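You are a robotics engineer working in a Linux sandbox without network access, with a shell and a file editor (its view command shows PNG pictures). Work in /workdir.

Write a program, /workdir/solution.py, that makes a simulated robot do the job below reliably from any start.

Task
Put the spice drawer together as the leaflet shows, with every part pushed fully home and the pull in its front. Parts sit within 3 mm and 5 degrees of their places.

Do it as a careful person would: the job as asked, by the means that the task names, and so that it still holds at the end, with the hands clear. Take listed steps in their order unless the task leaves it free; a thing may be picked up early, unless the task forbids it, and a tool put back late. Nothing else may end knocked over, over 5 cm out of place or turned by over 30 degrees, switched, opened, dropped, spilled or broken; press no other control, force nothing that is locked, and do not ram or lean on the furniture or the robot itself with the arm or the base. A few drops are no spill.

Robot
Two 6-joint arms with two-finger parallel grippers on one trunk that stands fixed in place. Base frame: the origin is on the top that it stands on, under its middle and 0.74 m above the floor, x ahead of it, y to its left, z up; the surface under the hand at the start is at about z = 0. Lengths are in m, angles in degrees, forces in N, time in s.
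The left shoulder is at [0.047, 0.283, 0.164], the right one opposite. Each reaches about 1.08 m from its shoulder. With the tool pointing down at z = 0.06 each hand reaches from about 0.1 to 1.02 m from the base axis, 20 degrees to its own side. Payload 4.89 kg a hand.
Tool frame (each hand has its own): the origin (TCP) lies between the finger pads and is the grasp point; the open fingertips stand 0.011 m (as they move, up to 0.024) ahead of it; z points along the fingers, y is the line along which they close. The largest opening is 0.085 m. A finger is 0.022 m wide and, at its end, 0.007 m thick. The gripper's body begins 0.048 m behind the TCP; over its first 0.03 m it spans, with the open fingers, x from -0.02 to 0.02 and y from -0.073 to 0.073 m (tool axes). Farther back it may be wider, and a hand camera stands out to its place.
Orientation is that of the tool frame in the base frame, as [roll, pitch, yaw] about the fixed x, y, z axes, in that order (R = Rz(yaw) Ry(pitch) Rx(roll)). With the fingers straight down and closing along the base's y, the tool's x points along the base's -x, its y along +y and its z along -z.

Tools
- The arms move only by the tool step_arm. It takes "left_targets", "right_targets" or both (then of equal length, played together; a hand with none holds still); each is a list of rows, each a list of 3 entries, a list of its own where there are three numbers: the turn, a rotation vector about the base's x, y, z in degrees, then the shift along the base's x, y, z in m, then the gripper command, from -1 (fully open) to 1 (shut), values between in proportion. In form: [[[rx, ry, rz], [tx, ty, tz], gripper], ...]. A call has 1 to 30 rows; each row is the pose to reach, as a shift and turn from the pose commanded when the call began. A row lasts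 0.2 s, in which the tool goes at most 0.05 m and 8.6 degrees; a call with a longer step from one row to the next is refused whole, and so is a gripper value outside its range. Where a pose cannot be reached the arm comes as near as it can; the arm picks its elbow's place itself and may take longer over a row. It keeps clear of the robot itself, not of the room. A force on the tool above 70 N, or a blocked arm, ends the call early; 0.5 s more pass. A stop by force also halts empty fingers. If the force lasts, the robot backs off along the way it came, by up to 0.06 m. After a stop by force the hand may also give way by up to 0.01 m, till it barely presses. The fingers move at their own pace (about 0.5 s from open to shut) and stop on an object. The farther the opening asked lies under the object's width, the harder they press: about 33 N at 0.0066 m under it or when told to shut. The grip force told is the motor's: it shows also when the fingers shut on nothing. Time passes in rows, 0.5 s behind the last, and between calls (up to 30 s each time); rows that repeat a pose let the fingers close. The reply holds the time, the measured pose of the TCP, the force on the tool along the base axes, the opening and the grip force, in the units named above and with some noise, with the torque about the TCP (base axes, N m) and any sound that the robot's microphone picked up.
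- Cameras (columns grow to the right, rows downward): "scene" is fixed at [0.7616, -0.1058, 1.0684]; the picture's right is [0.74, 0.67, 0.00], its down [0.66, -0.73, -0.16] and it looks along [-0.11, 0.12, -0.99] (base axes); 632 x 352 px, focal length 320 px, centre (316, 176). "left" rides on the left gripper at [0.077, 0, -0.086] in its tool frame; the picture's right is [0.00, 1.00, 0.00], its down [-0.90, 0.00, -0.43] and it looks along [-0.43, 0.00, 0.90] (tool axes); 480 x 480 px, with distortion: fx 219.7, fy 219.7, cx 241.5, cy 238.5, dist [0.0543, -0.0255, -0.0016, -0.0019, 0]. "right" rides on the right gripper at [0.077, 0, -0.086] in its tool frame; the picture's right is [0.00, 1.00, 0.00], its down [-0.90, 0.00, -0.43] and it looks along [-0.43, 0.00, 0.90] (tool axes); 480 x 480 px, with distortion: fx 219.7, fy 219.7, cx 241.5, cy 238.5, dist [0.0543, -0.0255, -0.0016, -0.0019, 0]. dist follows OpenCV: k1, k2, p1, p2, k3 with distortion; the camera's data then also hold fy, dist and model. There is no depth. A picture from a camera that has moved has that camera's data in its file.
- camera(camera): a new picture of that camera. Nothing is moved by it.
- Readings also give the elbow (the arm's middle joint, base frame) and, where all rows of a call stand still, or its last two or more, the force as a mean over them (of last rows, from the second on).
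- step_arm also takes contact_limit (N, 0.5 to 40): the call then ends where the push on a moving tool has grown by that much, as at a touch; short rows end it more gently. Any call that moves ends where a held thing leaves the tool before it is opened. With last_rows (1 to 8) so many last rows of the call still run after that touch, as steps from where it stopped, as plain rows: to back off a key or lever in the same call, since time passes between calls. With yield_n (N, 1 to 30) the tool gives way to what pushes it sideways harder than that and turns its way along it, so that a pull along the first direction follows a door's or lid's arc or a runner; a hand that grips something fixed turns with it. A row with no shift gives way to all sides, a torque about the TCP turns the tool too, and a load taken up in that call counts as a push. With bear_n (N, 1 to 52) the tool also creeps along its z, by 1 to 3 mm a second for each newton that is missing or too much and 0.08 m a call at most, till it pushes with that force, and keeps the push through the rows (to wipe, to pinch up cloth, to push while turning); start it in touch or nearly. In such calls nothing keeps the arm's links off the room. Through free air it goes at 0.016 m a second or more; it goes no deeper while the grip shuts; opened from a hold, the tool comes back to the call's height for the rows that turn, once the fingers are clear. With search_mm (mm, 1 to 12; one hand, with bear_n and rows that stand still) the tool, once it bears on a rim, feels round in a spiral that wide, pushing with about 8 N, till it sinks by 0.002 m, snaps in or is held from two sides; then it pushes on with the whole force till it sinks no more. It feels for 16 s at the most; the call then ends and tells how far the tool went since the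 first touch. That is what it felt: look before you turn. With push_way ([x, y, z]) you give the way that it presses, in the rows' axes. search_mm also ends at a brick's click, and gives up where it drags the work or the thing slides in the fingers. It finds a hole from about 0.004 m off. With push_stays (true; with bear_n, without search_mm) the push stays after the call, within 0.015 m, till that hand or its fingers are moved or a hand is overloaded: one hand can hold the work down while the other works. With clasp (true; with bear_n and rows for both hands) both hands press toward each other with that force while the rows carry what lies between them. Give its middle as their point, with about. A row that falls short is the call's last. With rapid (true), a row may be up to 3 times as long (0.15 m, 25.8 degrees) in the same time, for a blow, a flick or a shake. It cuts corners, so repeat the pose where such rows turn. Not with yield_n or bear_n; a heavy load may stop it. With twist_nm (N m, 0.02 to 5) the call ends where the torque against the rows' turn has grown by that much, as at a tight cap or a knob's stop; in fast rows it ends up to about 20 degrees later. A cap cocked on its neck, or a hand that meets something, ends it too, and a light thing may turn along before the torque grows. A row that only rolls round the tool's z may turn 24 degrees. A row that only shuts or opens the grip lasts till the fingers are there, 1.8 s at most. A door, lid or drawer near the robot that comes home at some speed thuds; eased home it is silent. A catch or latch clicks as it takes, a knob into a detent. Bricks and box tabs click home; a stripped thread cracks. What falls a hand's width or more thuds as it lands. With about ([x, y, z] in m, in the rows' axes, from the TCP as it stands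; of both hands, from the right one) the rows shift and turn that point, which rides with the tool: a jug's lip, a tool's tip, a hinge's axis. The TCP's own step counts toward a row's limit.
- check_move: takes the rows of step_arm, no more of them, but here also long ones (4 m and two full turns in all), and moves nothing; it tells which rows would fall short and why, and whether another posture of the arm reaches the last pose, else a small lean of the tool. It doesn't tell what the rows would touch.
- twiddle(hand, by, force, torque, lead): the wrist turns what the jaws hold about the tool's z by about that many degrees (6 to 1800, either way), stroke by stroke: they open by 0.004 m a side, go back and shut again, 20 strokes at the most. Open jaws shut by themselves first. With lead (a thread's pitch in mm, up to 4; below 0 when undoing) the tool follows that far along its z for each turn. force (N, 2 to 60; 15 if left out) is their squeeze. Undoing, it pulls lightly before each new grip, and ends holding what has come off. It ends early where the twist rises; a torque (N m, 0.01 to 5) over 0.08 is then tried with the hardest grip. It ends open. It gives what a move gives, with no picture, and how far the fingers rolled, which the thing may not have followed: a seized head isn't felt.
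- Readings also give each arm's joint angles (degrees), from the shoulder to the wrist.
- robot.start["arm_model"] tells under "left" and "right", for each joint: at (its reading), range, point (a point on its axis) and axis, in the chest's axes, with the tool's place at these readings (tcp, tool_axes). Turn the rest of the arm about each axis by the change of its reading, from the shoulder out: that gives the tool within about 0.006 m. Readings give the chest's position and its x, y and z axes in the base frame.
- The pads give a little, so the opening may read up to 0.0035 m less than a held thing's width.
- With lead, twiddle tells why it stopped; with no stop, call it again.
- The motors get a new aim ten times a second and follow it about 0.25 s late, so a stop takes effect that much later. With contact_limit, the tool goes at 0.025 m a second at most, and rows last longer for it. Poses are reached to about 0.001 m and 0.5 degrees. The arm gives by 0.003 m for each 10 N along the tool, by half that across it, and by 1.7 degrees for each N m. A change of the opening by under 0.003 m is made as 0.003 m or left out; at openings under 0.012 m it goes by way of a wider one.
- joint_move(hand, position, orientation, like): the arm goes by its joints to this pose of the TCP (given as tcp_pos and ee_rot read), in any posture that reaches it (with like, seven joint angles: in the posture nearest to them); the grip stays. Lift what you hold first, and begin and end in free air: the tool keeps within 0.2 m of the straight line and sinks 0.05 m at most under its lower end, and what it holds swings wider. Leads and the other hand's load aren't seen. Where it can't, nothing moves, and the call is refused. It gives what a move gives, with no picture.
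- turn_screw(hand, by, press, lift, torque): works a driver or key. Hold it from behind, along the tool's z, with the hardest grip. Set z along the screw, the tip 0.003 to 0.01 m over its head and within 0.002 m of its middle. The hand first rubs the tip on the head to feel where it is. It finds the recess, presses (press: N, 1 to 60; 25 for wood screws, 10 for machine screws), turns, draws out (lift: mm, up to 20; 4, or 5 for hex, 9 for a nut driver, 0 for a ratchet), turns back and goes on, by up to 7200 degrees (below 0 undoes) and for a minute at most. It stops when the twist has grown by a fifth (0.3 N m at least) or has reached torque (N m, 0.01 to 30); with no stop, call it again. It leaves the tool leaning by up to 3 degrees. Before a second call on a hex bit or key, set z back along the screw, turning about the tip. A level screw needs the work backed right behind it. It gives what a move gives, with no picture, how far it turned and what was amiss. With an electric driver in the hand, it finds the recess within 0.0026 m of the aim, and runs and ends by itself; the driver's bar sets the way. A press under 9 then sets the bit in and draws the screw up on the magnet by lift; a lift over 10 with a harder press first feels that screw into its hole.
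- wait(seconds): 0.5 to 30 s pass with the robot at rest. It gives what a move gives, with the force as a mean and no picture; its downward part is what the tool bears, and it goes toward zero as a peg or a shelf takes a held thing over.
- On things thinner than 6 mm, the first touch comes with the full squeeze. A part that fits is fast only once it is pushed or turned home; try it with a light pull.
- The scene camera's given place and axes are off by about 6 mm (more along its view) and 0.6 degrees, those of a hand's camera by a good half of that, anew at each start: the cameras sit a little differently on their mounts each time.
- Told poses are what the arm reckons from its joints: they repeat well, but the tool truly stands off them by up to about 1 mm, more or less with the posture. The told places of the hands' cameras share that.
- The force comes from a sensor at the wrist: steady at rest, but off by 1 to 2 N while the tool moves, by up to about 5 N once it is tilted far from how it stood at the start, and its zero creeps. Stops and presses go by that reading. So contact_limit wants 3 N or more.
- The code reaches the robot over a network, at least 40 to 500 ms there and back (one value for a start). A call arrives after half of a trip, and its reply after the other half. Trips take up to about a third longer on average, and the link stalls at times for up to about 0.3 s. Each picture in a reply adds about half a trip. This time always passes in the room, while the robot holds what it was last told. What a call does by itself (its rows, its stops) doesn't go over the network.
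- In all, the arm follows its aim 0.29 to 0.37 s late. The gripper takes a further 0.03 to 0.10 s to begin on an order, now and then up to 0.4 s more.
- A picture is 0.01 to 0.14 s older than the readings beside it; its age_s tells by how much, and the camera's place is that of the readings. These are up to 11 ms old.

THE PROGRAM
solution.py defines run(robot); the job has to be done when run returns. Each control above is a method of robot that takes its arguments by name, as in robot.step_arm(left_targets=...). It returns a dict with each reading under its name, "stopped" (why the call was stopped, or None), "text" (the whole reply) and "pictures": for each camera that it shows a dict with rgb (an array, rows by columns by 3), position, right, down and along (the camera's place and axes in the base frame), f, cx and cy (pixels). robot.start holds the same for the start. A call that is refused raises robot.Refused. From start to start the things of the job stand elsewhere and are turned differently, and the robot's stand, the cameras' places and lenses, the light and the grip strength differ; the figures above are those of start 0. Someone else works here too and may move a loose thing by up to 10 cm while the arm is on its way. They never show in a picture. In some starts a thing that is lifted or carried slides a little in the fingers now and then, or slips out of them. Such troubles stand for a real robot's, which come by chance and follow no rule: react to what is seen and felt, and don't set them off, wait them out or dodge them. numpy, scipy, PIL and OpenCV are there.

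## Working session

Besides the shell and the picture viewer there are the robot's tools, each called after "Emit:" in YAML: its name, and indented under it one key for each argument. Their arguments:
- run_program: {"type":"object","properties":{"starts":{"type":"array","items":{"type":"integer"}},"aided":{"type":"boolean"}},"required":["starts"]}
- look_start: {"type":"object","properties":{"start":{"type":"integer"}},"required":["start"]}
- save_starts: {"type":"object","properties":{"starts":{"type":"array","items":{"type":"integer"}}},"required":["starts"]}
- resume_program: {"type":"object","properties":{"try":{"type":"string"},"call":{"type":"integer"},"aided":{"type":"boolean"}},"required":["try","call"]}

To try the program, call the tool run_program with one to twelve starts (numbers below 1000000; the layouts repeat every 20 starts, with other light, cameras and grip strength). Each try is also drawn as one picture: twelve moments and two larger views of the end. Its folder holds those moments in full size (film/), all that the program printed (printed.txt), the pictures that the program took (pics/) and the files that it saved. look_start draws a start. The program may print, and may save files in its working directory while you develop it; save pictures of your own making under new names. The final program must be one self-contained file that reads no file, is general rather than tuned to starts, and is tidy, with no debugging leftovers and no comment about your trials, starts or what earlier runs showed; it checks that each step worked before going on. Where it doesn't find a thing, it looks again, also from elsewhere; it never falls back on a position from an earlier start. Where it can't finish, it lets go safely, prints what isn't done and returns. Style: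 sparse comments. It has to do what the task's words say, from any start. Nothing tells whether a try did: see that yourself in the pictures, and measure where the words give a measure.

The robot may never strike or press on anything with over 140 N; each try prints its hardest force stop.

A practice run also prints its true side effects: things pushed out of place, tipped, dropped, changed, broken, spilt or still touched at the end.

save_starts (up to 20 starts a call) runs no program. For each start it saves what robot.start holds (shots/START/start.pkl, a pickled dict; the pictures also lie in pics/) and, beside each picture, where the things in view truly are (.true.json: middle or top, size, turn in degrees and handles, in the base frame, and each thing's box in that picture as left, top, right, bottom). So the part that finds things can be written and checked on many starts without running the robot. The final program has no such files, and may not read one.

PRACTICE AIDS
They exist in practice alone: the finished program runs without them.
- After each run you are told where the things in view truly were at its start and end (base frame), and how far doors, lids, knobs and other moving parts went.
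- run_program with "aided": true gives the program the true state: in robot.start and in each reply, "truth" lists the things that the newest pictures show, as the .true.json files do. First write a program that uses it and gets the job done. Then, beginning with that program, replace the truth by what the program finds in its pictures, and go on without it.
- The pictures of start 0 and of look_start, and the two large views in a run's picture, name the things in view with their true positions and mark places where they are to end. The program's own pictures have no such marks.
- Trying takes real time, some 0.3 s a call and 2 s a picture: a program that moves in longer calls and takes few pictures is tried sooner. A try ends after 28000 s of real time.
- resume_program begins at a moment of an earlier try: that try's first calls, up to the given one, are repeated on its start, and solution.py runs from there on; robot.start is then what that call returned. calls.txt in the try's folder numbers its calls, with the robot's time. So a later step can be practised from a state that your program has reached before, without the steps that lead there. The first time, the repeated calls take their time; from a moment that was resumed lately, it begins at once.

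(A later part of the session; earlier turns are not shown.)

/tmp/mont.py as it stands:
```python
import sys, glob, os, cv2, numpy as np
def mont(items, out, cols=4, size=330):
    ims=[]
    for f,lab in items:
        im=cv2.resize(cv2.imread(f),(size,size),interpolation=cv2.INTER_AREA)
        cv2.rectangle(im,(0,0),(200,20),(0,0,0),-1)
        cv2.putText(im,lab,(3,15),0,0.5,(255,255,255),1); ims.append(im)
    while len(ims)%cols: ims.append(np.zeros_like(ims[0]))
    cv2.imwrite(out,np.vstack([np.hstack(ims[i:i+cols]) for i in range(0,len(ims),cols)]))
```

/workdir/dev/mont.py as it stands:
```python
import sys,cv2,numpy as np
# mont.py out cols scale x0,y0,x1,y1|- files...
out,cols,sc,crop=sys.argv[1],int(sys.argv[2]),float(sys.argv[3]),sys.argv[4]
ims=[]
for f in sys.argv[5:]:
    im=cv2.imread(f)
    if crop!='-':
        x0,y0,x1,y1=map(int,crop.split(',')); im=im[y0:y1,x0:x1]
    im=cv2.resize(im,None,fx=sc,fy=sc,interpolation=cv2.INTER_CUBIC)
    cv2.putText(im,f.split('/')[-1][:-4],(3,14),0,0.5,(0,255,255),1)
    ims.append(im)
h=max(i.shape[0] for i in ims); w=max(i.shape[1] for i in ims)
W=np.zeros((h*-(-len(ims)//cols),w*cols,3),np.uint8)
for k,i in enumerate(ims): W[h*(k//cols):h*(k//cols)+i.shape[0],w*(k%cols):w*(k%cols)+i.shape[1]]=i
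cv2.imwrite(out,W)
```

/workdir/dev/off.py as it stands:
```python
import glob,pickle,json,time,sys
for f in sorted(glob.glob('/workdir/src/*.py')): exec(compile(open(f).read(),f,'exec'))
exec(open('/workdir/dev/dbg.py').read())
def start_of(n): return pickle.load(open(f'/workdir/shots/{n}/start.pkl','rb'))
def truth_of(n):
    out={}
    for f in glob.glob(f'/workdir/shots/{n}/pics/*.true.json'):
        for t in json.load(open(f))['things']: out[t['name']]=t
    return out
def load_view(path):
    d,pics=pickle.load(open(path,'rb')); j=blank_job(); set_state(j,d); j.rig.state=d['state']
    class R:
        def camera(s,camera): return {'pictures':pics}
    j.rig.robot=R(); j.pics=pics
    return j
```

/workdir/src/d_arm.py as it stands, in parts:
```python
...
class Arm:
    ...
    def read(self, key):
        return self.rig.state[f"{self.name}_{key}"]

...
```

Emit:
run_program:
  starts: [224,225,226,227,228,229,230,231,232,233,236,239]
  aided: false

```text
start 224: the program ran to its end; ended at 621 s after 268 calls; force stops 0; side effects: none; picture: runs/065_start224/film.png
truly, at the start (base frame, m): left drawer side middle [0.521, -0.215, 0.035], turned 90.0 degrees; right drawer side middle [0.521, 0.105, 0.035], turned 90.0 degrees; cedar bottom slat middle [0.455, -0.355, 0.021], turned 93.0 degrees; cedar bottom slat middle [0.54, -0.355, 0.021], turned 88.0 degrees; cedar bottom slat middle [0.625, -0.355, 0.021], turned 92.0 degrees; ash drawer back middle [0.44, 0.235, 0.035], turned 90.0 degrees; long cherry divider middle [0.5, 0.245, 0.027], turned 90.0 degrees; short cherry divider middle [0.56, 0.235, 0.027], turned 90.0 degrees; turned beech pull middle [0.649, 0.201, 0.022], turned 90.0 degrees; walnut drawer front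 middle [0.614, -0.055, 0.038], turned 90.0 degrees; spice drawer kit board middle [0.55, -0.055, 0.011], turned 90.0 degrees
truly, at the end (base frame, m): left drawer side middle [0.528, -0.113, 0.035], turned 91.0 degrees; right drawer side middle [0.526, 0.002, 0.035], turned 90.0 degrees; cedar bottom slat middle [0.534, -0.055, 0.017], turned -89.0 degrees; cedar bottom slat middle [0.582, -0.055, 0.017], turned -89.0 degrees; cedar bottom slat middle [0.486, -0.056, 0.017], turned -89.0 degrees; ash drawer back middle [0.456, -0.056, 0.035], turned 91.0 degrees; long cherry divider middle [0.534, -0.055, 0.038], turned -179.0 degrees; short cherry divider middle [0.534, -0.056, 0.038], turned 91.0 degrees; turned beech pull middle [0.632, -0.054, 0.04], turned 91.0 degrees
The drawer is put together.

start 225: the program ran to its end; ended at 674 s after 289 calls; force stops 0; side effects: none; picture: runs/065_start225/film.png
truly, at the start (base frame, m): left drawer side middle [0.471, -0.215, 0.035], turned 90.0 degrees; right drawer side middle [0.471, 0.105, 0.035], turned 90.0 degrees; cedar bottom slat middle [0.405, -0.355, 0.021], turned 93.0 degrees; cedar bottom slat middle [0.49, -0.355, 0.021], turned 88.0 degrees; cedar bottom slat middle [0.575, -0.355, 0.021], turned 92.0 degrees; ash drawer back middle [0.39, 0.235, 0.035], turned 90.0 degrees; long cherry divider middle [0.45, 0.245, 0.027], turned 90.0 degrees; short cherry divider middle [0.51, 0.235, 0.027], turned 90.0 degrees; turned beech pull middle [0.599, 0.201, 0.022], turned 90.0 degrees; walnut drawer front middle [0.564, -0.055, 0.038], turned 90.0 degrees; spice drawer kit board middle [0.5, -0.055, 0.011], turned 90.0 degrees
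truly, at the end (base frame, m): left drawer side middle [0.476, -0.112, 0.035], turned 89.0 degrees; right drawer side middle [0.478, 0.003, 0.035], turned 89.0 degrees; cedar bottom slat middle [0.532, -0.055, 0.017], turned -91.0 degrees; cedar bottom slat middle [0.483, -0.055, 0.017], turned -91.0 degrees; cedar bottom slat middle [0.435, -0.053, 0.017], turned -91.0 degrees; ash drawer back middle [0.406, -0.054, 0.035], turned 89.0 degrees; long cherry divider middle [0.483, -0.055, 0.038], turned 179.0 degrees; short cherry divider middle [0.483, -0.055, 0.038], turned 89.0 degrees; turned beech pull middle [0.582, -0.056, 0.04], turned 90.0 degrees
The drawer is put together.

start 226: the program ran to its end; ended at 685 s after 292 calls; force stops 0; side effects: none; picture: runs/065_start226/film.png
truly, at the start (base frame, m): left drawer side middle [0.52, -0.137, 0.035], turned 135.0 degrees; right drawer side middle [0.294, 0.089, 0.035], turned 135.0 degrees; cedar bottom slat middle [0.573, -0.283, 0.021], turned 138.0 degrees; cedar bottom slat middle [0.633, -0.223, 0.021], turned 133.0 degrees; cedar bottom slat middle [0.693, -0.163, 0.021], turned 137.0 degrees; ash drawer back middle [0.145, 0.124, 0.035], turned 135.0 degrees; long cherry divider middle [0.18, 0.173, 0.027], turned 135.0 degrees; short cherry divider middle [0.23, 0.209, 0.027], turned 135.0 degrees; turned beech pull middle [0.317, 0.248, 0.022], turned 135.0 degrees; walnut drawer front middle [0.473, 0.042, 0.038], turned 135.0 degrees; spice drawer leaflet middle [0.207, -0.239, 0.133], turned 126.0 degrees; spice drawer kit board middle [0.428, -0.004, 0.011], turned 135.0 degrees
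truly, at the end (base frame, m): left drawer side middle [0.449, -0.061, 0.035], turned 134.0 degrees; right drawer side middle [0.37, 0.022, 0.035], turned 134.0 degrees; cedar bottom slat middle [0.415, -0.015, 0.017], turned -46.0 degrees; cedar bottom slat middle [0.449, 0.018, 0.017], turned -46.0 degrees; cedar bottom slat middle [0.38, -0.049, 0.017], turned 134.0 degrees; ash drawer back middle [0.358, -0.069, 0.035], turned 134.0 degrees; long cherry divider middle [0.414, -0.015, 0.038], turned -136.0 degrees; short cherry divider middle [0.414, -0.015, 0.038], turned -46.0 degrees; turned beech pull middle [0.485, 0.053, 0.04], turned 135.0 degrees
The drawer is put together.

start 227: the program ran to its end; ended at 605 s after 272 calls; force stops 0; side effects: none; picture: runs/065_start227/film.png
truly, at the start (base frame, m): left drawer side middle [0.521, -0.115, 0.035], turned 90.0 degrees; right drawer side middle [0.521, 0.205, 0.035], turned 90.0 degrees; cedar bottom slat middle [0.455, -0.255, 0.021], turned 93.0 degrees; cedar bottom slat middle [0.54, -0.255, 0.021], turned 88.0 degrees; cedar bottom slat middle [0.625, -0.255, 0.021], turned 92.0 degrees; ash drawer back middle [0.44, 0.335, 0.035], turned 90.0 degrees; long cherry divider middle [0.5, 0.345, 0.027], turned 90.0 degrees; short cherry divider middle [0.56, 0.335, 0.027], turned 90.0 degrees; turned beech pull middle [0.649, 0.301, 0.022], turned 90.0 degrees; walnut drawer front middle [0.614, 0.045, 0.038], turned 90.0 degrees; spice drawer kit board middle [0.55, 0.045, 0.011], turned 90.0 degrees; spice drawer leaflet middle [0.235, 0.114, 0.133], turned 85.0 degrees
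truly, at the end (base frame, m): left drawer side middle [0.522, -0.011, 0.035], turned 88.0 degrees; right drawer side middle [0.526, 0.104, 0.035], turned 88.0 degrees; cedar bottom slat middle [0.483, 0.048, 0.017], turned 88.0 degrees; cedar bottom slat middle [0.579, 0.045, 0.017], turned 88.0 degrees; cedar bottom slat middle [0.531, 0.046, 0.017], turned 88.0 degrees; ash drawer back middle [0.453, 0.048, 0.035], turned 88.0 degrees; long cherry divider middle [0.531, 0.046, 0.038], turned -2.0 degrees; short cherry divider middle [0.53, 0.046, 0.038], turned -92.0 degrees; turned beech pull middle [0.629, 0.043, 0.04], turned 89.0 degrees
The drawer is put together.

start 228: the program ran to its end; ended at 652 s after 259 calls; force stops 0; side effects: none; picture: runs/065_start228/film.png
truly, at the start (base frame, m): left drawer side middle [0.521, -0.115, 0.035], turned 90.0 degrees; right drawer side middle [0.521, 0.205, 0.035], turned 90.0 degrees; cedar bottom slat middle [0.455, -0.255, 0.021], turned 93.0 degrees; cedar bottom slat middle [0.54, -0.255, 0.021], turned 88.0 degrees; cedar bottom slat middle [0.625, -0.255, 0.021], turned 92.0 degrees; ash drawer back middle [0.44, 0.335, 0.035], turned 90.0 degrees; long cherry divider middle [0.5, 0.345, 0.027], turned 90.0 degrees; short cherry divider middle [0.56, 0.335, 0.027], turned 90.0 degrees; turned beech pull middle [0.649, 0.301, 0.022], turned 90.0 degrees; walnut drawer front middle [0.614, 0.045, 0.038], turned 90.0 degrees; spice drawer kit board middle [0.55, 0.045, 0.011], turned 90.0 degrees; spice drawer leaflet middle [0.208, -0.018, 0.133], turned 101.0 degrees
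truly, at the end (base frame, m): left drawer side middle [0.525, -0.011, 0.035], turned 90.0 degrees; right drawer side middle [0.526, 0.103, 0.035], turned 89.0 degrees; cedar bottom slat middle [0.484, 0.046, 0.017], turned 90.0 degrees; cedar bottom slat middle [0.581, 0.045, 0.017], turned 89.0 degrees; cedar bottom slat middle [0.533, 0.046, 0.017], turned 90.0 degrees; ash drawer back middle [0.455, 0.046, 0.035], turned 89.0 degrees; long cherry divider middle [0.532, 0.046, 0.038], turned 0.0 degrees; short cherry divider middle [0.532, 0.046, 0.038], turned -91.0 degrees; turned beech pull middle [0.631, 0.045, 0.04], turned 90.0 degrees
The drawer is put together.

start 229: the program ran to its end; ended at 1966 s after 617 calls; force stops 0; side effects: none; picture: runs/065_start229/film.png
truly, at the start (base frame, m): left drawer side middle [0.521, -0.115, 0.035], turned 90.0 degrees; right drawer side middle [0.521, 0.205, 0.035], turned 90.0 degrees; cedar bottom slat middle [0.455, -0.255, 0.021], turned 93.0 degrees; cedar bottom slat middle [0.54, -0.255, 0.021], turned 88.0 degrees; cedar bottom slat middle [0.625, -0.255, 0.021], turned 92.0 degrees; ash drawer back middle [0.44, 0.335, 0.035], turned 90.0 degrees; long cherry divider middle [0.5, 0.345, 0.027], turned 90.0 degrees; short cherry divider middle [0.56, 0.335, 0.027], turned 90.0 degrees; turned beech pull middle [0.649, 0.301, 0.022], turned 90.0 degrees; walnut drawer front middle [0.614, 0.045, 0.038], turned 90.0 degrees; spice drawer kit board middle [0.55, 0.045, 0.011], turned 90.0 degrees
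truly, at the end (base frame, m): left drawer side middle [0.511, -0.089, 0.035], turned 92.0 degrees; right drawer side middle [0.505, 0.024, 0.035], turned 92.0 degrees; cedar bottom slat middle [0.467, -0.034, 0.017], turned 93.0 degrees; cedar bottom slat middle [0.563, -0.03, 0.017], turned 93.0 degrees; cedar bottom slat middle [0.515, -0.032, 0.017], turned 93.0 degrees; ash drawer back middle [0.437, -0.035, 0.035], turned 93.0 degrees; long cherry divider middle [0.515, -0.032, 0.038], turned 2.0 degrees; short cherry divider middle [0.56, 0.329, 0.064], turned -90.0 degrees; turned beech pull middle [0.65, 0.301, 0.022], turned 94.0 degrees
Not finished: the fingers did not close on the short divider. Still to set in: short divider, pull.

start 230: the program ran to its end; ended at 652 s after 299 calls; force stops 0; side effects: none; picture: runs/065_start230/film.png
truly, at the start (base frame, m): left drawer side middle [0.521, -0.115, 0.035], turned 90.0 degrees; right drawer side middle [0.521, 0.205, 0.035], turned 90.0 degrees; cedar bottom slat middle [0.455, -0.255, 0.021], turned 93.0 degrees; cedar bottom slat middle [0.54, -0.255, 0.021], turned 88.0 degrees; cedar bottom slat middle [0.625, -0.255, 0.021], turned 92.0 degrees; ash drawer back middle [0.44, 0.335, 0.035], turned 90.0 degrees; long cherry divider middle [0.5, 0.345, 0.027], turned 90.0 degrees; short cherry divider middle [0.56, 0.335, 0.027], turned 90.0 degrees; turned beech pull middle [0.649, 0.301, 0.022], turned 90.0 degrees; walnut drawer front middle [0.614, 0.045, 0.038], turned 90.0 degrees; spice drawer kit board middle [0.55, 0.045, 0.011], turned 90.0 degrees; spice drawer leaflet middle [0.229, 0.118, 0.133], turned 98.0 degrees
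truly, at the end (base frame, m): left drawer side middle [0.533, -0.014, 0.035], turned 91.0 degrees; right drawer side middle [0.53, 0.101, 0.035], turned 91.0 degrees; cedar bottom slat middle [0.49, 0.043, 0.017], turned 91.0 degrees; cedar bottom slat middle [0.586, 0.045, 0.017], turned 91.0 degrees; cedar bottom slat middle [0.538, 0.044, 0.017], turned 91.0 degrees; ash drawer back middle [0.461, 0.042, 0.035], turned 91.0 degrees; long cherry divider middle [0.538, 0.044, 0.038], turned 1.0 degrees; short cherry divider middle [0.538, 0.044, 0.038], turned -89.0 degrees; turned beech pull middle [0.637, 0.046, 0.04], turned 93.0 degrees
The drawer is put together.

start 231: the program ran to its end; ended at 867 s after 370 calls; force stops 0; side effects: none; picture: runs/065_start231/film.png
truly, at the start (base frame, m): left drawer side middle [0.521, -0.215, 0.035], turned 90.0 degrees; right drawer side middle [0.521, 0.105, 0.035], turned 90.0 degrees; cedar bottom slat middle [0.455, -0.355, 0.021], turned 93.0 degrees; cedar bottom slat middle [0.54, -0.355, 0.021], turned 88.0 degrees; cedar bottom slat middle [0.625, -0.355, 0.021], turned 92.0 degrees; ash drawer back middle [0.44, 0.235, 0.035], turned 90.0 degrees; long cherry divider middle [0.5, 0.245, 0.027], turned 90.0 degrees; short cherry divider middle [0.56, 0.235, 0.027], turned 90.0 degrees; turned beech pull middle [0.649, 0.201, 0.022], turned 90.0 degrees; walnut drawer front middle [0.614, -0.055, 0.038], turned 90.0 degrees; spice drawer kit board middle [0.55, -0.055, 0.011], turned 90.0 degrees; spice drawer leaflet middle [0.219, -0.03, 0.133], turned 84.0 degrees
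truly, at the end (base frame, m): left drawer side middle [0.533, -0.115, 0.035], turned 92.0 degrees; right drawer side middle [0.529, 0.0, 0.035], turned 92.0 degrees; cedar bottom slat middle [0.538, -0.057, 0.017], turned -88.0 degrees; cedar bottom slat middle [0.586, -0.055, 0.017], turned -88.0 degrees; cedar bottom slat middle [0.489, -0.058, 0.017], turned -88.0 degrees; ash drawer back middle [0.46, -0.06, 0.035], turned 92.0 degrees; long cherry divider middle [0.538, -0.057, 0.038], turned -178.0 degrees; short cherry divider middle [0.537, -0.057, 0.038], turned 92.0 degrees; turned beech pull middle [0.636, -0.054, 0.04], turned 93.0 degrees
The drawer is put together.

start 232: the program ran to its end; ended at 706 s after 306 calls; force stops 0; side effects: none; picture: runs/065_start232/film.png
truly, at the start (base frame, m): left drawer side middle [0.471, -0.115, 0.035], turned 90.0 degrees; right drawer side middle [0.471, 0.205, 0.035], turned 90.0 degrees; cedar bottom slat middle [0.405, -0.255, 0.021], turned 93.0 degrees; cedar bottom slat middle [0.49, -0.255, 0.021], turned 88.0 degrees; cedar bottom slat middle [0.575, -0.255, 0.021], turned 92.0 degrees; ash drawer back middle [0.39, 0.335, 0.035], turned 90.0 degrees; long cherry divider middle [0.45, 0.345, 0.027], turned 90.0 degrees; short cherry divider middle [0.51, 0.335, 0.027], turned 90.0 degrees; turned beech pull middle [0.599, 0.301, 0.022], turned 90.0 degrees; spice drawer leaflet middle [0.182, 0.109, 0.133], turned 96.0 degrees; walnut drawer front middle [0.564, 0.045, 0.038], turned 90.0 degrees; spice drawer kit board middle [0.5, 0.045, 0.011], turned 90.0 degrees
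truly, at the end (base frame, m): left drawer side middle [0.476, -0.014, 0.035], turned 91.0 degrees; right drawer side middle [0.475, 0.1, 0.035], turned 91.0 degrees; cedar bottom slat middle [0.482, 0.043, 0.017], turned 91.0 degrees; cedar bottom slat middle [0.53, 0.044, 0.017], turned 91.0 degrees; cedar bottom slat middle [0.434, 0.042, 0.017], turned 91.0 degrees; ash drawer back middle [0.404, 0.042, 0.035], turned 91.0 degrees; long cherry divider middle [0.482, 0.043, 0.038], turned 1.0 degrees; short cherry divider middle [0.482, 0.043, 0.038], turned 91.0 degrees; turned beech pull middle [0.581, 0.044, 0.04], turned 93.0 degrees
The drawer is put together.

start 233: the program ran to its end; ended at 876 s after 344 calls; force stops 0; side effects: none; picture: runs/065_start233/film.png
truly, at the start (base frame, m): left drawer side middle [0.521, -0.065, 0.035], turned 90.0 degrees; right drawer side middle [0.521, 0.255, 0.035], turned 90.0 degrees; cedar bottom slat middle [0.455, -0.205, 0.021], turned 93.0 degrees; cedar bottom slat middle [0.54, -0.205, 0.021], turned 88.0 degrees; cedar bottom slat middle [0.625, -0.205, 0.021], turned 92.0 degrees; ash drawer back middle [0.44, 0.385, 0.035], turned 90.0 degrees; long cherry divider middle [0.5, 0.395, 0.027], turned 90.0 degrees; short cherry divider middle [0.56, 0.385, 0.027], turned 90.0 degrees; turned beech pull middle [0.649, 0.351, 0.022], turned 90.0 degrees; walnut drawer front middle [0.614, 0.095, 0.038], turned 90.0 degrees; spice drawer kit board middle [0.55, 0.095, 0.011], turned 90.0 degrees
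truly, at the end (base frame, m): left drawer side middle [0.525, 0.039, 0.035], turned 89.0 degrees; right drawer side middle [0.527, 0.154, 0.035], turned 89.0 degrees; cedar bottom slat middle [0.485, 0.097, 0.017], turned 89.0 degrees; cedar bottom slat middle [0.533, 0.096, 0.017], turned 89.0 degrees; cedar bottom slat middle [0.581, 0.095, 0.017], turned 89.0 degrees; ash drawer back middle [0.455, 0.097, 0.035], turned 89.0 degrees; long cherry divider middle [0.532, 0.096, 0.038], turned -1.0 degrees; short cherry divider middle [0.532, 0.096, 0.038], turned -91.0 degrees; turned beech pull middle [0.631, 0.095, 0.04], turned 90.0 degrees
The drawer is put together.

start 236: the program ran to its end; ended at 644 s after 292 calls; force stops 0; side effects: none; picture: runs/065_start236/film.png
truly, at the start (base frame, m): left drawer side middle [0.521, -0.115, 0.035], turned 90.0 degrees; right drawer side middle [0.521, 0.205, 0.035], turned 90.0 degrees; cedar bottom slat middle [0.455, -0.255, 0.021], turned 93.0 degrees; cedar bottom slat middle [0.54, -0.255, 0.021], turned 88.0 degrees; cedar bottom slat middle [0.625, -0.255, 0.021], turned 92.0 degrees; ash drawer back middle [0.44, 0.335, 0.035], turned 90.0 degrees; long cherry divider middle [0.5, 0.345, 0.027], turned 90.0 degrees; short cherry divider middle [0.56, 0.335, 0.027], turned 90.0 degrees; turned beech pull middle [0.649, 0.301, 0.022], turned 90.0 degrees; walnut drawer front middle [0.614, 0.045, 0.038], turned 90.0 degrees; spice drawer kit board middle [0.55, 0.045, 0.011], turned 90.0 degrees
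truly, at the end (base frame, m): left drawer side middle [0.523, -0.02, 0.035], turned 96.0 degrees; right drawer side middle [0.511, 0.094, 0.035], turned 96.0 degrees; cedar bottom slat middle [0.476, 0.033, 0.017], turned 96.0 degrees; cedar bottom slat middle [0.572, 0.043, 0.017], turned 96.0 degrees; cedar bottom slat middle [0.524, 0.038, 0.017], turned 96.0 degrees; ash drawer back middle [0.447, 0.03, 0.035], turned 96.0 degrees; long cherry divider middle [0.524, 0.038, 0.038], turned 6.0 degrees; short cherry divider middle [0.524, 0.038, 0.038], turned -84.0 degrees; turned beech pull middle [0.622, 0.047, 0.04], turned 96.0 degrees
The drawer is put together.

start 239: the program ran to its end; ended at 615 s after 277 calls; force stops 0; side effects: none; picture: runs/065_start239/film.png
truly, at the start (base frame, m): left drawer side middle [0.521, -0.265, 0.035], turned 90.0 degrees; right drawer side middle [0.521, 0.055, 0.035], turned 90.0 degrees; cedar bottom slat middle [0.455, -0.405, 0.021], turned 93.0 degrees; cedar bottom slat middle [0.54, -0.405, 0.021], turned 88.0 degrees; cedar bottom slat middle [0.625, -0.405, 0.021], turned 92.0 degrees; ash drawer back middle [0.44, 0.185, 0.035], turned 90.0 degrees; long cherry divider middle [0.5, 0.195, 0.027], turned 90.0 degrees; short cherry divider middle [0.56, 0.185, 0.027], turned 90.0 degrees; turned beech pull middle [0.649, 0.151, 0.022], turned 90.0 degrees; walnut drawer front middle [0.614, -0.105, 0.038], turned 90.0 degrees; spice drawer kit board middle [0.55, -0.105, 0.011], turned 90.0 degrees; spice drawer leaflet middle [0.204, -0.042, 0.133], turned 77.0 degrees
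truly, at the end (base frame, m): left drawer side middle [0.529, -0.163, 0.035], turned 91.0 degrees; right drawer side middle [0.527, -0.048, 0.035], turned 91.0 degrees; cedar bottom slat middle [0.487, -0.106, 0.017], turned -89.0 degrees; cedar bottom slat middle [0.583, -0.105, 0.017], turned -89.0 degrees; cedar bottom slat middle [0.535, -0.105, 0.017], turned -89.0 degrees; ash drawer back middle [0.457, -0.107, 0.035], turned 91.0 degrees; long cherry divider middle [0.535, -0.105, 0.038], turned -179.0 degrees; short cherry divider middle [0.535, -0.105, 0.038], turned 91.0 degrees; turned beech pull middle [0.633, -0.104, 0.04], turned 92.0 degrees
The drawer is put together.
```

View /workdir/runs/065_start229/film.png

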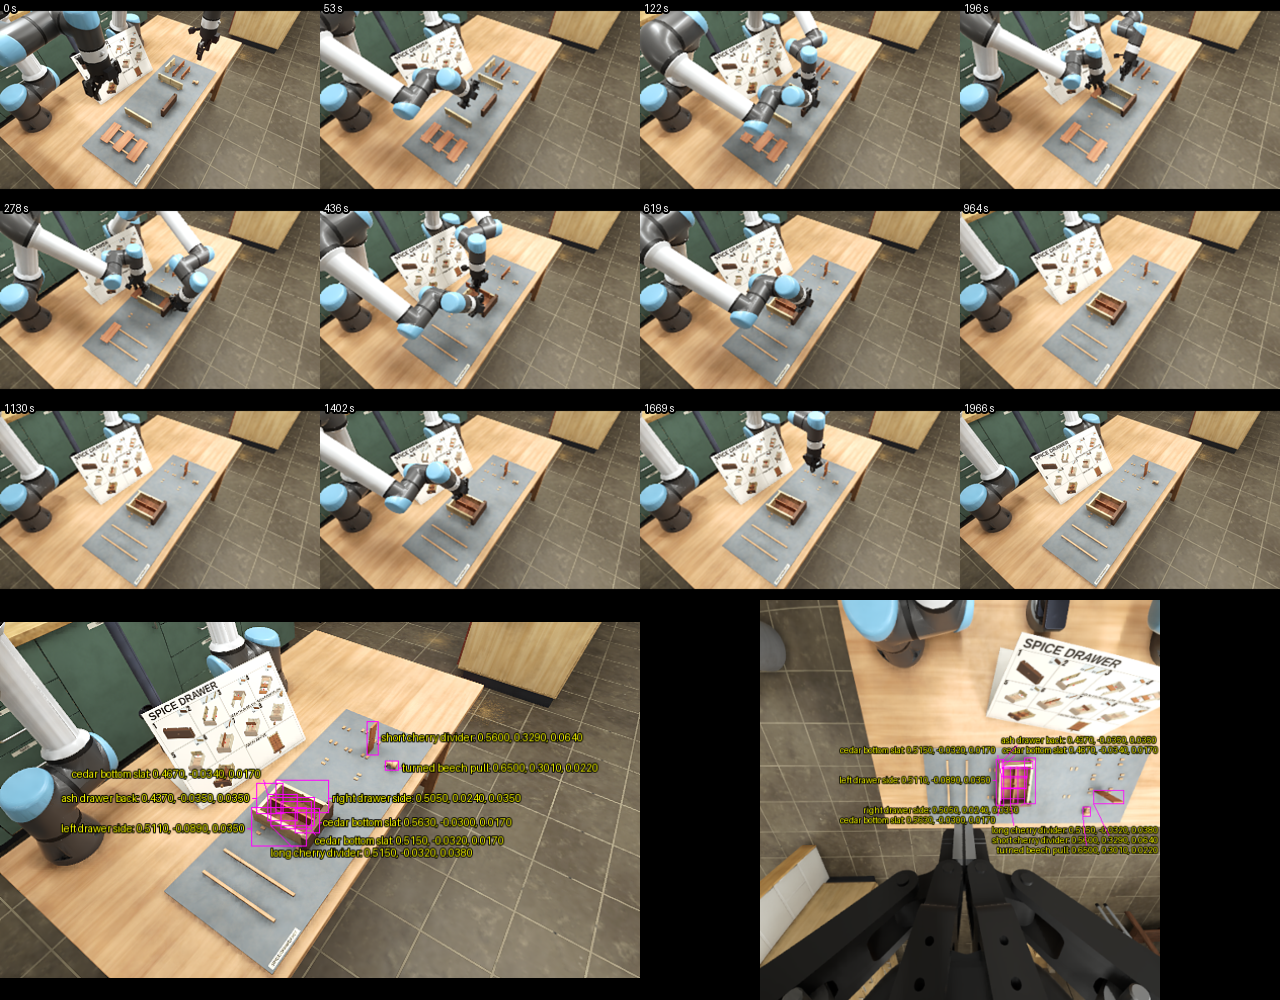

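```bash
cd /workdir; for s in 229; do echo $s; ls runs/065_start$s/pics/*.png | xargs -n1 basename | sed 's/.png//;s/_left/L/;s/_right/R/' | tr '\n' ' '; echo; done; python3 - <<'EOF'
import glob, re, os
for d in sorted(glob.glob('/workdir/runs/065_*')):
    fs=[f for f in sorted(glob.glob(d+'/pics/*.png')) if 'scene' not in f]
    s=''.join('L' if 'left' in f else 'R' for f in fs)
    print(d[-3:], [os.path.basename(fs[m.end()-8])[:3] for m in re.finditer('L{4,}R{4}',s)][1:], open(d+'/calls.txt').read().count('check_move'))
EOF
```

```text
229
000L 000R 000_scene 005L 006R 012L 015L 017L 020L 024R 026R 029R 031R 036L 045L 046R 057L 058R 062R 071L 072R 082L 083R 088R 098L 099R 104L 105R 108L 109R 120L 121R 125R 134L 135R 140L 141R 144L 145R 154L 155R 159R 168L 169R 173L 174R 178L 179R 187L 188R 192L 200L 201R 208L 209R 213L 221L 222R 231L 232R 236L 243L 244R 265L 267L 269L 271L 276R 279R 281R 283R 287L 289L 291L 293L 296R 298R 301R 303R 307L 309L 311L 313L 316R 318R 320R 323R 328L 329R 332R 335L 337L 339L 341L 345R 347R 349R 351R 355L 357L 359L 361L 364R 366R 368R 370R 374L 376L 378L 380L 383R 385R 387R 389R 394L 395R 398R 401L 403L 405L 407L 410R 413R 415R 417R 420L 422L 424L 427L 430R 432R 434R 436R 440L 442L 444L 446L 449R 451R 453R 455R 460L 461R 464R 470L 472L 474L 476L 479R 481R 483R 486R 489L 491L 493L 495L 498R 500R 503R 505R 508L 510L 512L 514L 517R 519R 522R 524R 527L 529L 531L 533L 536R 538R 540R 543R 546L 548L 550L 552L 555R 557R 559R 561R 565L 567L 569L 571L 574R 576R 578R 580R 583L 585L 587L 590L 593R 595R 597R 599R 602L 604L 606L 608L 611R 613R 615R 618R 621L 623L 625L 627L 630R 632R 634R 636R 641L 642R 645R 651L 653L 655L 657L 660R 662R 664R 666R 670L 671R 674R 
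224 [] 0
225 [] 0
226 [] 0
227 [] 0
228 [] 0
229 ['265', '287', '307', '335', '355', '374', '401', '420', '440', '470', '489', '508', '527', '546', '565', '583', '602', '621', '651'] 0
230 [] 0
231 ['076', '117'] 0
232 [] 0
233 ['091', '179'] 0
236 [] 0
239 [] 0
```

```bash
cd /workdir; python3 - <<'EOF'
import sys, glob, os
sys.path.insert(0,'/tmp')
from mont import mont
d='/workdir/runs/065_start229/pics/'
names='192_left 200_left 201_right 208_left 209_right 213_left 221_left 222_right 231_left 232_right 236_left 243_left 244_right 265_left 267_left 269_left 271_left 283_right 328_left 332_right'.split()
mont([(d+n+'.png',n) for n in names],'/workdir/v/m229.png',5,380)
EOF
sed -n '180,232p' runs/065_start229/calls.txt | tr '\n' ';'
```

```text
180 424.7 s step_arm;181 425.8 s step_arm;182 427.0 s step_arm;183 431.0 s step_arm;184 435.7 s step_arm;185 435.9 s camera;186 436.1 s camera;187 440.0 s step_arm;188 441.7 s step_arm;189 443.5 s step_arm;190 445.3 s step_arm;191 447.6 s step_arm;192 450.0 s step_arm;193 451.6 s step_arm;194 453.3 s step_arm;195 453.5 s camera;196 453.7 s camera;197 459.3 s step_arm;198 463.7 s step_arm;199 463.8 s camera;200 465.0 s step_arm;201 467.7 s step_arm;202 468.9 s step_arm;203 470.1 s step_arm;204 476.4 s step_arm;205 481.4 s step_arm;206 481.5 s camera;207 481.7 s camera;208 487.5 s step_arm;209 488.6 s step_arm;210 489.6 s step_arm;211 495.8 s step_arm;212 496.7 s step_arm;213 497.8 s step_arm;214 498.8 s step_arm;215 500.1 s step_arm;216 501.1 s step_arm;217 502.4 s step_arm;218 503.4 s step_arm;219 504.7 s step_arm;220 506.3 s step_arm;221 507.5 s step_arm;222 508.6 s step_arm;223 509.6 s joint_move;224 513.6 s step_arm;225 518.0 s step_arm;226 518.1 s camera;227 522.3 s step_arm;228 522.5 s camera;229 525.3 s step_arm;230 525.5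 s camera;231 529.7 s step_arm;232 529.9 s camera;
```

View /workdir/v/m229.png

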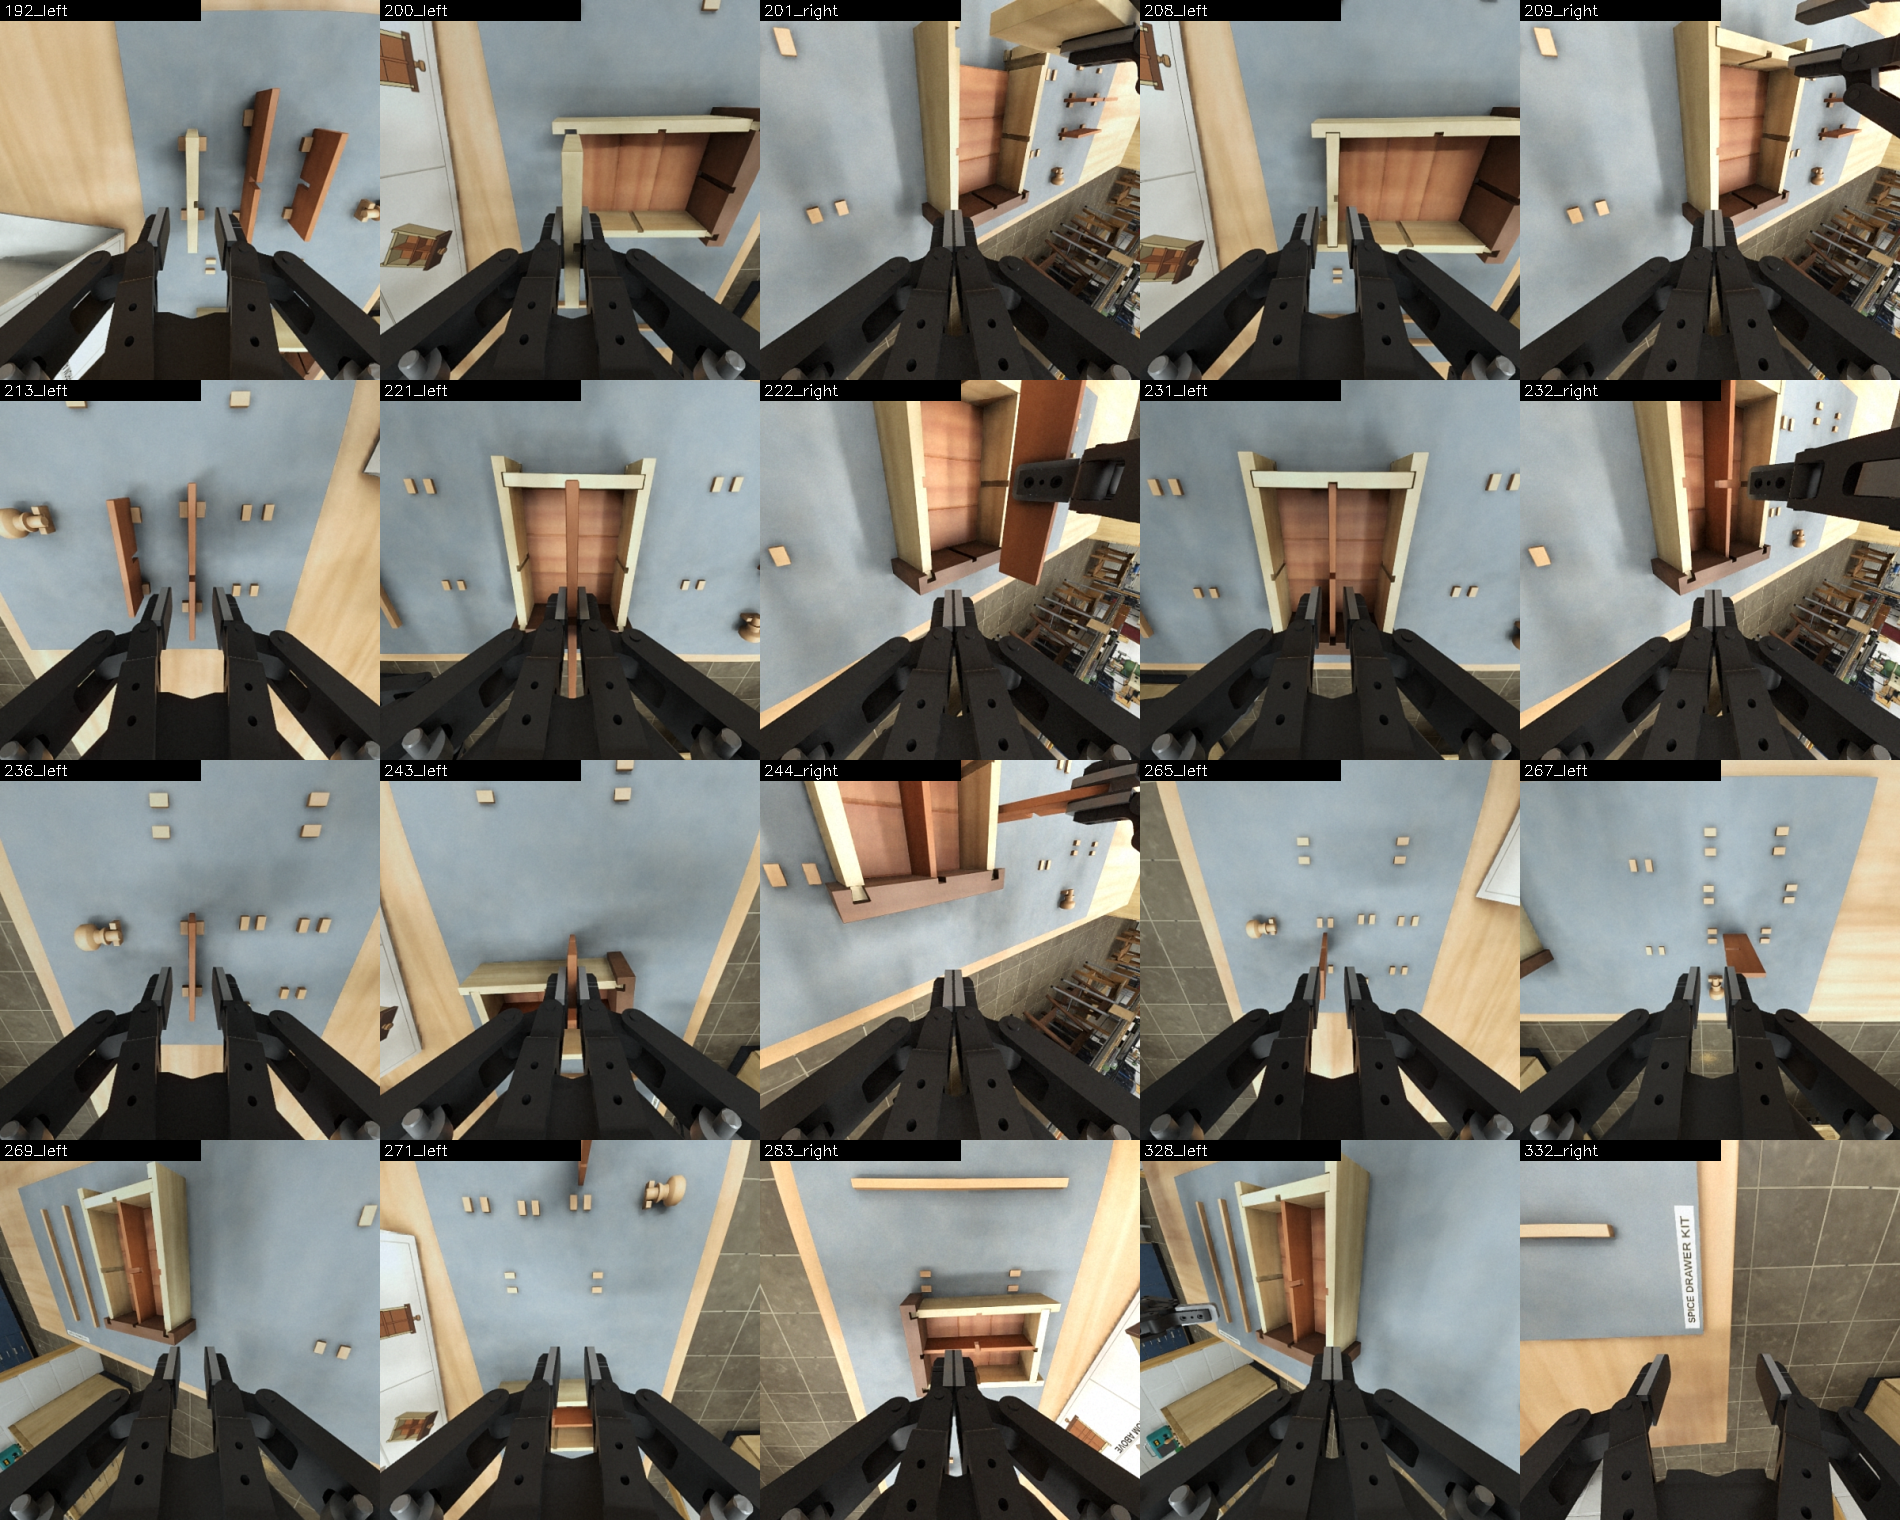

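Emit:
save_starts:
  starts: [229]

```text
shots/229: start.pkl, pics/000_scene.true.json, pics/000_right.true.json, pics/000_left.true.json
```

```bash
cd /workdir; cat dev/t_seek.py; cat dev/seekcases.py | head -50; cat dev/e12.py; nproc
```

```text
exec(open('/workdir/dev/seekcases.py').read().split("if __name__")[0])
from multiprocessing import Pool
C=pickle.load(open('/workdir/dev/seekcases.pkl','rb'))
def learn(case,j):
    """tints as the survey would have learned them"""
    r=case[0]; vs=sorted(glob.glob(r+'/v[0-9]*.pkl')); ss=sorted(glob.glob(r+'/s[0-9]*.pkl'))
    if not ss or int(ss[0][-7:-4])>30:
        r=[q for q in sorted(glob.glob('/workdir/runs/*_'+r.split('_')[-1])) if glob.glob(q+'/s02*.pkl')][0]; vs=sorted(glob.glob(r+'/v[0-9]*.pkl')); ss=sorted(glob.glob(r+'/s[0-9]*.pkl'))
    k=blank_job(); d=pickle.load(open(ss[0],'rb')); set_state(k,d); views=[]
    for f in vs[:8]:
        e,pics=pickle.load(open(f,'rb'))
        if e['state']['clock']>d['state']['clock']+0.5: break
        k.rig.state=e['state']; views+=k.rig.views([a for a in k.arms if a.name==list(pics)[0]][0],pictures=pics)
    for p,q in zip(j.parts,k.parts): p.tint=np.nanmedian(tints(best_views(views,q.middle),apply(q.T,q.shape.core),[]),(0,1))
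def one(i):
    j,views,part=load_seek(C[i]); part.known=False; part.attach(None); learn(C[i],j)
    corners = apply(j.board.T, BOARD.corners)[:, :2]
    for p in j.loose:
        near = best_views(views, p.middle)
        if p.known and near:
            scan(near, [p], j.known, p, (6, 6, 0, 0, 0, 4), (3, 2), level_frame(p)); p.known = try_fit(near, p, j.known, RESTING) > 0.55
    t=time.time()
    others = [o for o in j.known + [j.board] if o.parent is not part]
    P=patch_of_colour(views,part,others,j.board,j.stands); s=j.hunt(views,part)
    near=best_views(views,part.middle); ims=[]
    out='%d %s %.2f (was %.2f) %s moved %.0f tilt %.0f alike %.2f %.0fs'%(i,part.name,s,C[i][4],part.middle.round(),norm(part.middle-C[i][5]),np.degrees(np.arccos(part.T[2,2])),likeness(near,part,others),time.time()-t)
    out+=' patch %.0f'%norm(P-part.middle[:2])+(' x%s z%s'%(part.T[:3,0].round(1),part.T[:3,2].round(1)) if part is j.back else '')
    for v in near:
        overlay(v,j.known+[part],'/tmp/ov%d'%i,3); im=cv2.imread('/tmp/ov%d.jpg'%i); c=(3*v.pixels(apply(inv(v.pose()),part.middle))).astype(int)
        im=cv2.copyMakeBorder(im,240,240,240,240,0); ims.append(im[c[1]:c[1]+480,c[0]:c[0]+480])
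    cv2.imwrite('/workdir/v/seek%d.jpg'%i,np.hstack(ims)); return out
if __name__=='__main__':
    with Pool(2) as P:
        for o in P.imap(one,list(map(int,sys.argv[1:])) or range(len(C))): print(o,flush=True)
exec(open('/workdir/dev/off.py').read())
import re,os
NAMES={'right side':'right drawer side','left side':'left drawer side','front':'front','back':'back','long divider':'long','short divider':'short','pull':'pull'}
def seek_cases(pattern):
    """(run, call, part, view numbers, logged result)"""
    out=[]
    for r in sorted(glob.glob('/workdir/runs/'+pattern)):
        if not os.path.exists(r+'/log.txt'): continue
        vs=sorted(glob.glob(r+'/v[0-9]*.pkl')); clocks=None
        for l in open(r+'/log.txt'):
            m=re.match(r'\s*(\d+)\s+(\d+) search (.*?) (\d\.\d\d) .*mid \[(.*)\]',l)
            if m and int(m.group(1))>26:
                if clocks is None: clocks=[(lambda d:(d[0]['state']['clock'],len(d[1])))(pickle.load(open(v,'rb'))) for v in vs]
                t=int(m.group(2)); last=max(i for i,c in enumerate(clocks) if c[0]<=t+0.6)
                first=last
                while first>0 and clocks[first-1][1]==1 and clocks[first][0]-clocks[first-1][0]<16 and last-first<7: first-=1
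                out.append((r,int(m.group(1)),m.group(3),vs[first:last+1],float(m.group(4)),np.array(m.group(5).split(),float)))
    return out
def load_seek(case):
    j=load_view(case[3][-1]); views=[]
    for f in case[3]:
        d,pics=pickle.load(open(f,'rb')); j.rig.state=d['state']; name=list(pics)[0]
        views+=j.rig.views([a for a in j.arms if a.name==name][0],pictures=pics)
    return j,views,[p for p in j.parts if p.name==case[2]][0]
if __name__=='__main__':
    C=seek_cases('03[3-9]_*')+seek_cases('04*')+seek_cases('05*')+seek_cases('06*')
    pickle.dump(C,open('/workdir/dev/seekcases.pkl','wb'))
    for i,c in enumerate(C): print(i,c[0][14:],c[1],c[2],len(c[3]),c[4],c[5])

def run(robot):
    j=make_job(robot,RESUME)
    try:
        if not RESUME: j.calibrate(); j.persist(j.survey); log('board',p6(j.board.T),'leaflet',p6(j.leaflet.T),[p6(a.seat.T) for a in j.arms])
        for p in j.parts[1:]:
            if p.parent is not j.front: j.persist(j.install,p)
        j.persist(j.finish)
        print('done',np.array(list(j.spread(BACK_DADO).values())))
    except Trouble: save(j,'s%03d'%CALLS[0]); j.rig.robot.camera(camera='scene')
    try: j.persist(j.clear_hands)
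    except Trouble: pass

SEED=19
DROP=dict(p=0.22,done=set(),armed=None,rng=None,only=None)
@hook(Job,'present')
def _(old,j,arm,*a):
    part=arm.held
    if not part: return old(j,arm,*a)
    if DROP['rng'] is None: DROP['rng']=np.random.default_rng(SEED+int(1000*j.rig.robot.start['left_tcp_pos'][0]+77*j.rig.robot.start['clock']))
    if part.name not in DROP['done'] and (DROP['only'] is None or part.name in DROP['only']):
        DROP['done'].add(part.name)
        if DROP['rng'].random()<DROP['p']: DROP['armed']=part.parent
    old(j,arm,*a)
@hook(Arm,'rows')
def _(old,a,poses):
    if DROP['armed'] is not a or len(poses)<=6: return old(a,poses)
    DROP['armed']=None; rng=DROP['rng']
    k=int(rng.integers(2,max(5,min(len(poses)-2,7)))); roll=rng.choice([0,-1,1],p=[0.3,0.35,0.35])*(a.held.shape not in (SLAT,PULL))
    log('FORCED DROP',a.held.name,'row',k,len(poses),'roll',roll,p6(poses[k]))
    tail=poses[k:k+5]; n=4*abs(roll)
    poses[k:]=[poses[k-1]@pose(turn=(7*roll*(i+1),0,0)) for i in range(n)]+[T@pose(turn=(7*roll*n,0,0)) for T in tail]
    rows=old(a,poses)
    for row in rows[a.name+'_targets'][k+n:k+n+2]: row[2]=max(-1,1-2*(a.held_width+(25,45)[abs(roll)])/85)
    return rows
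2
```

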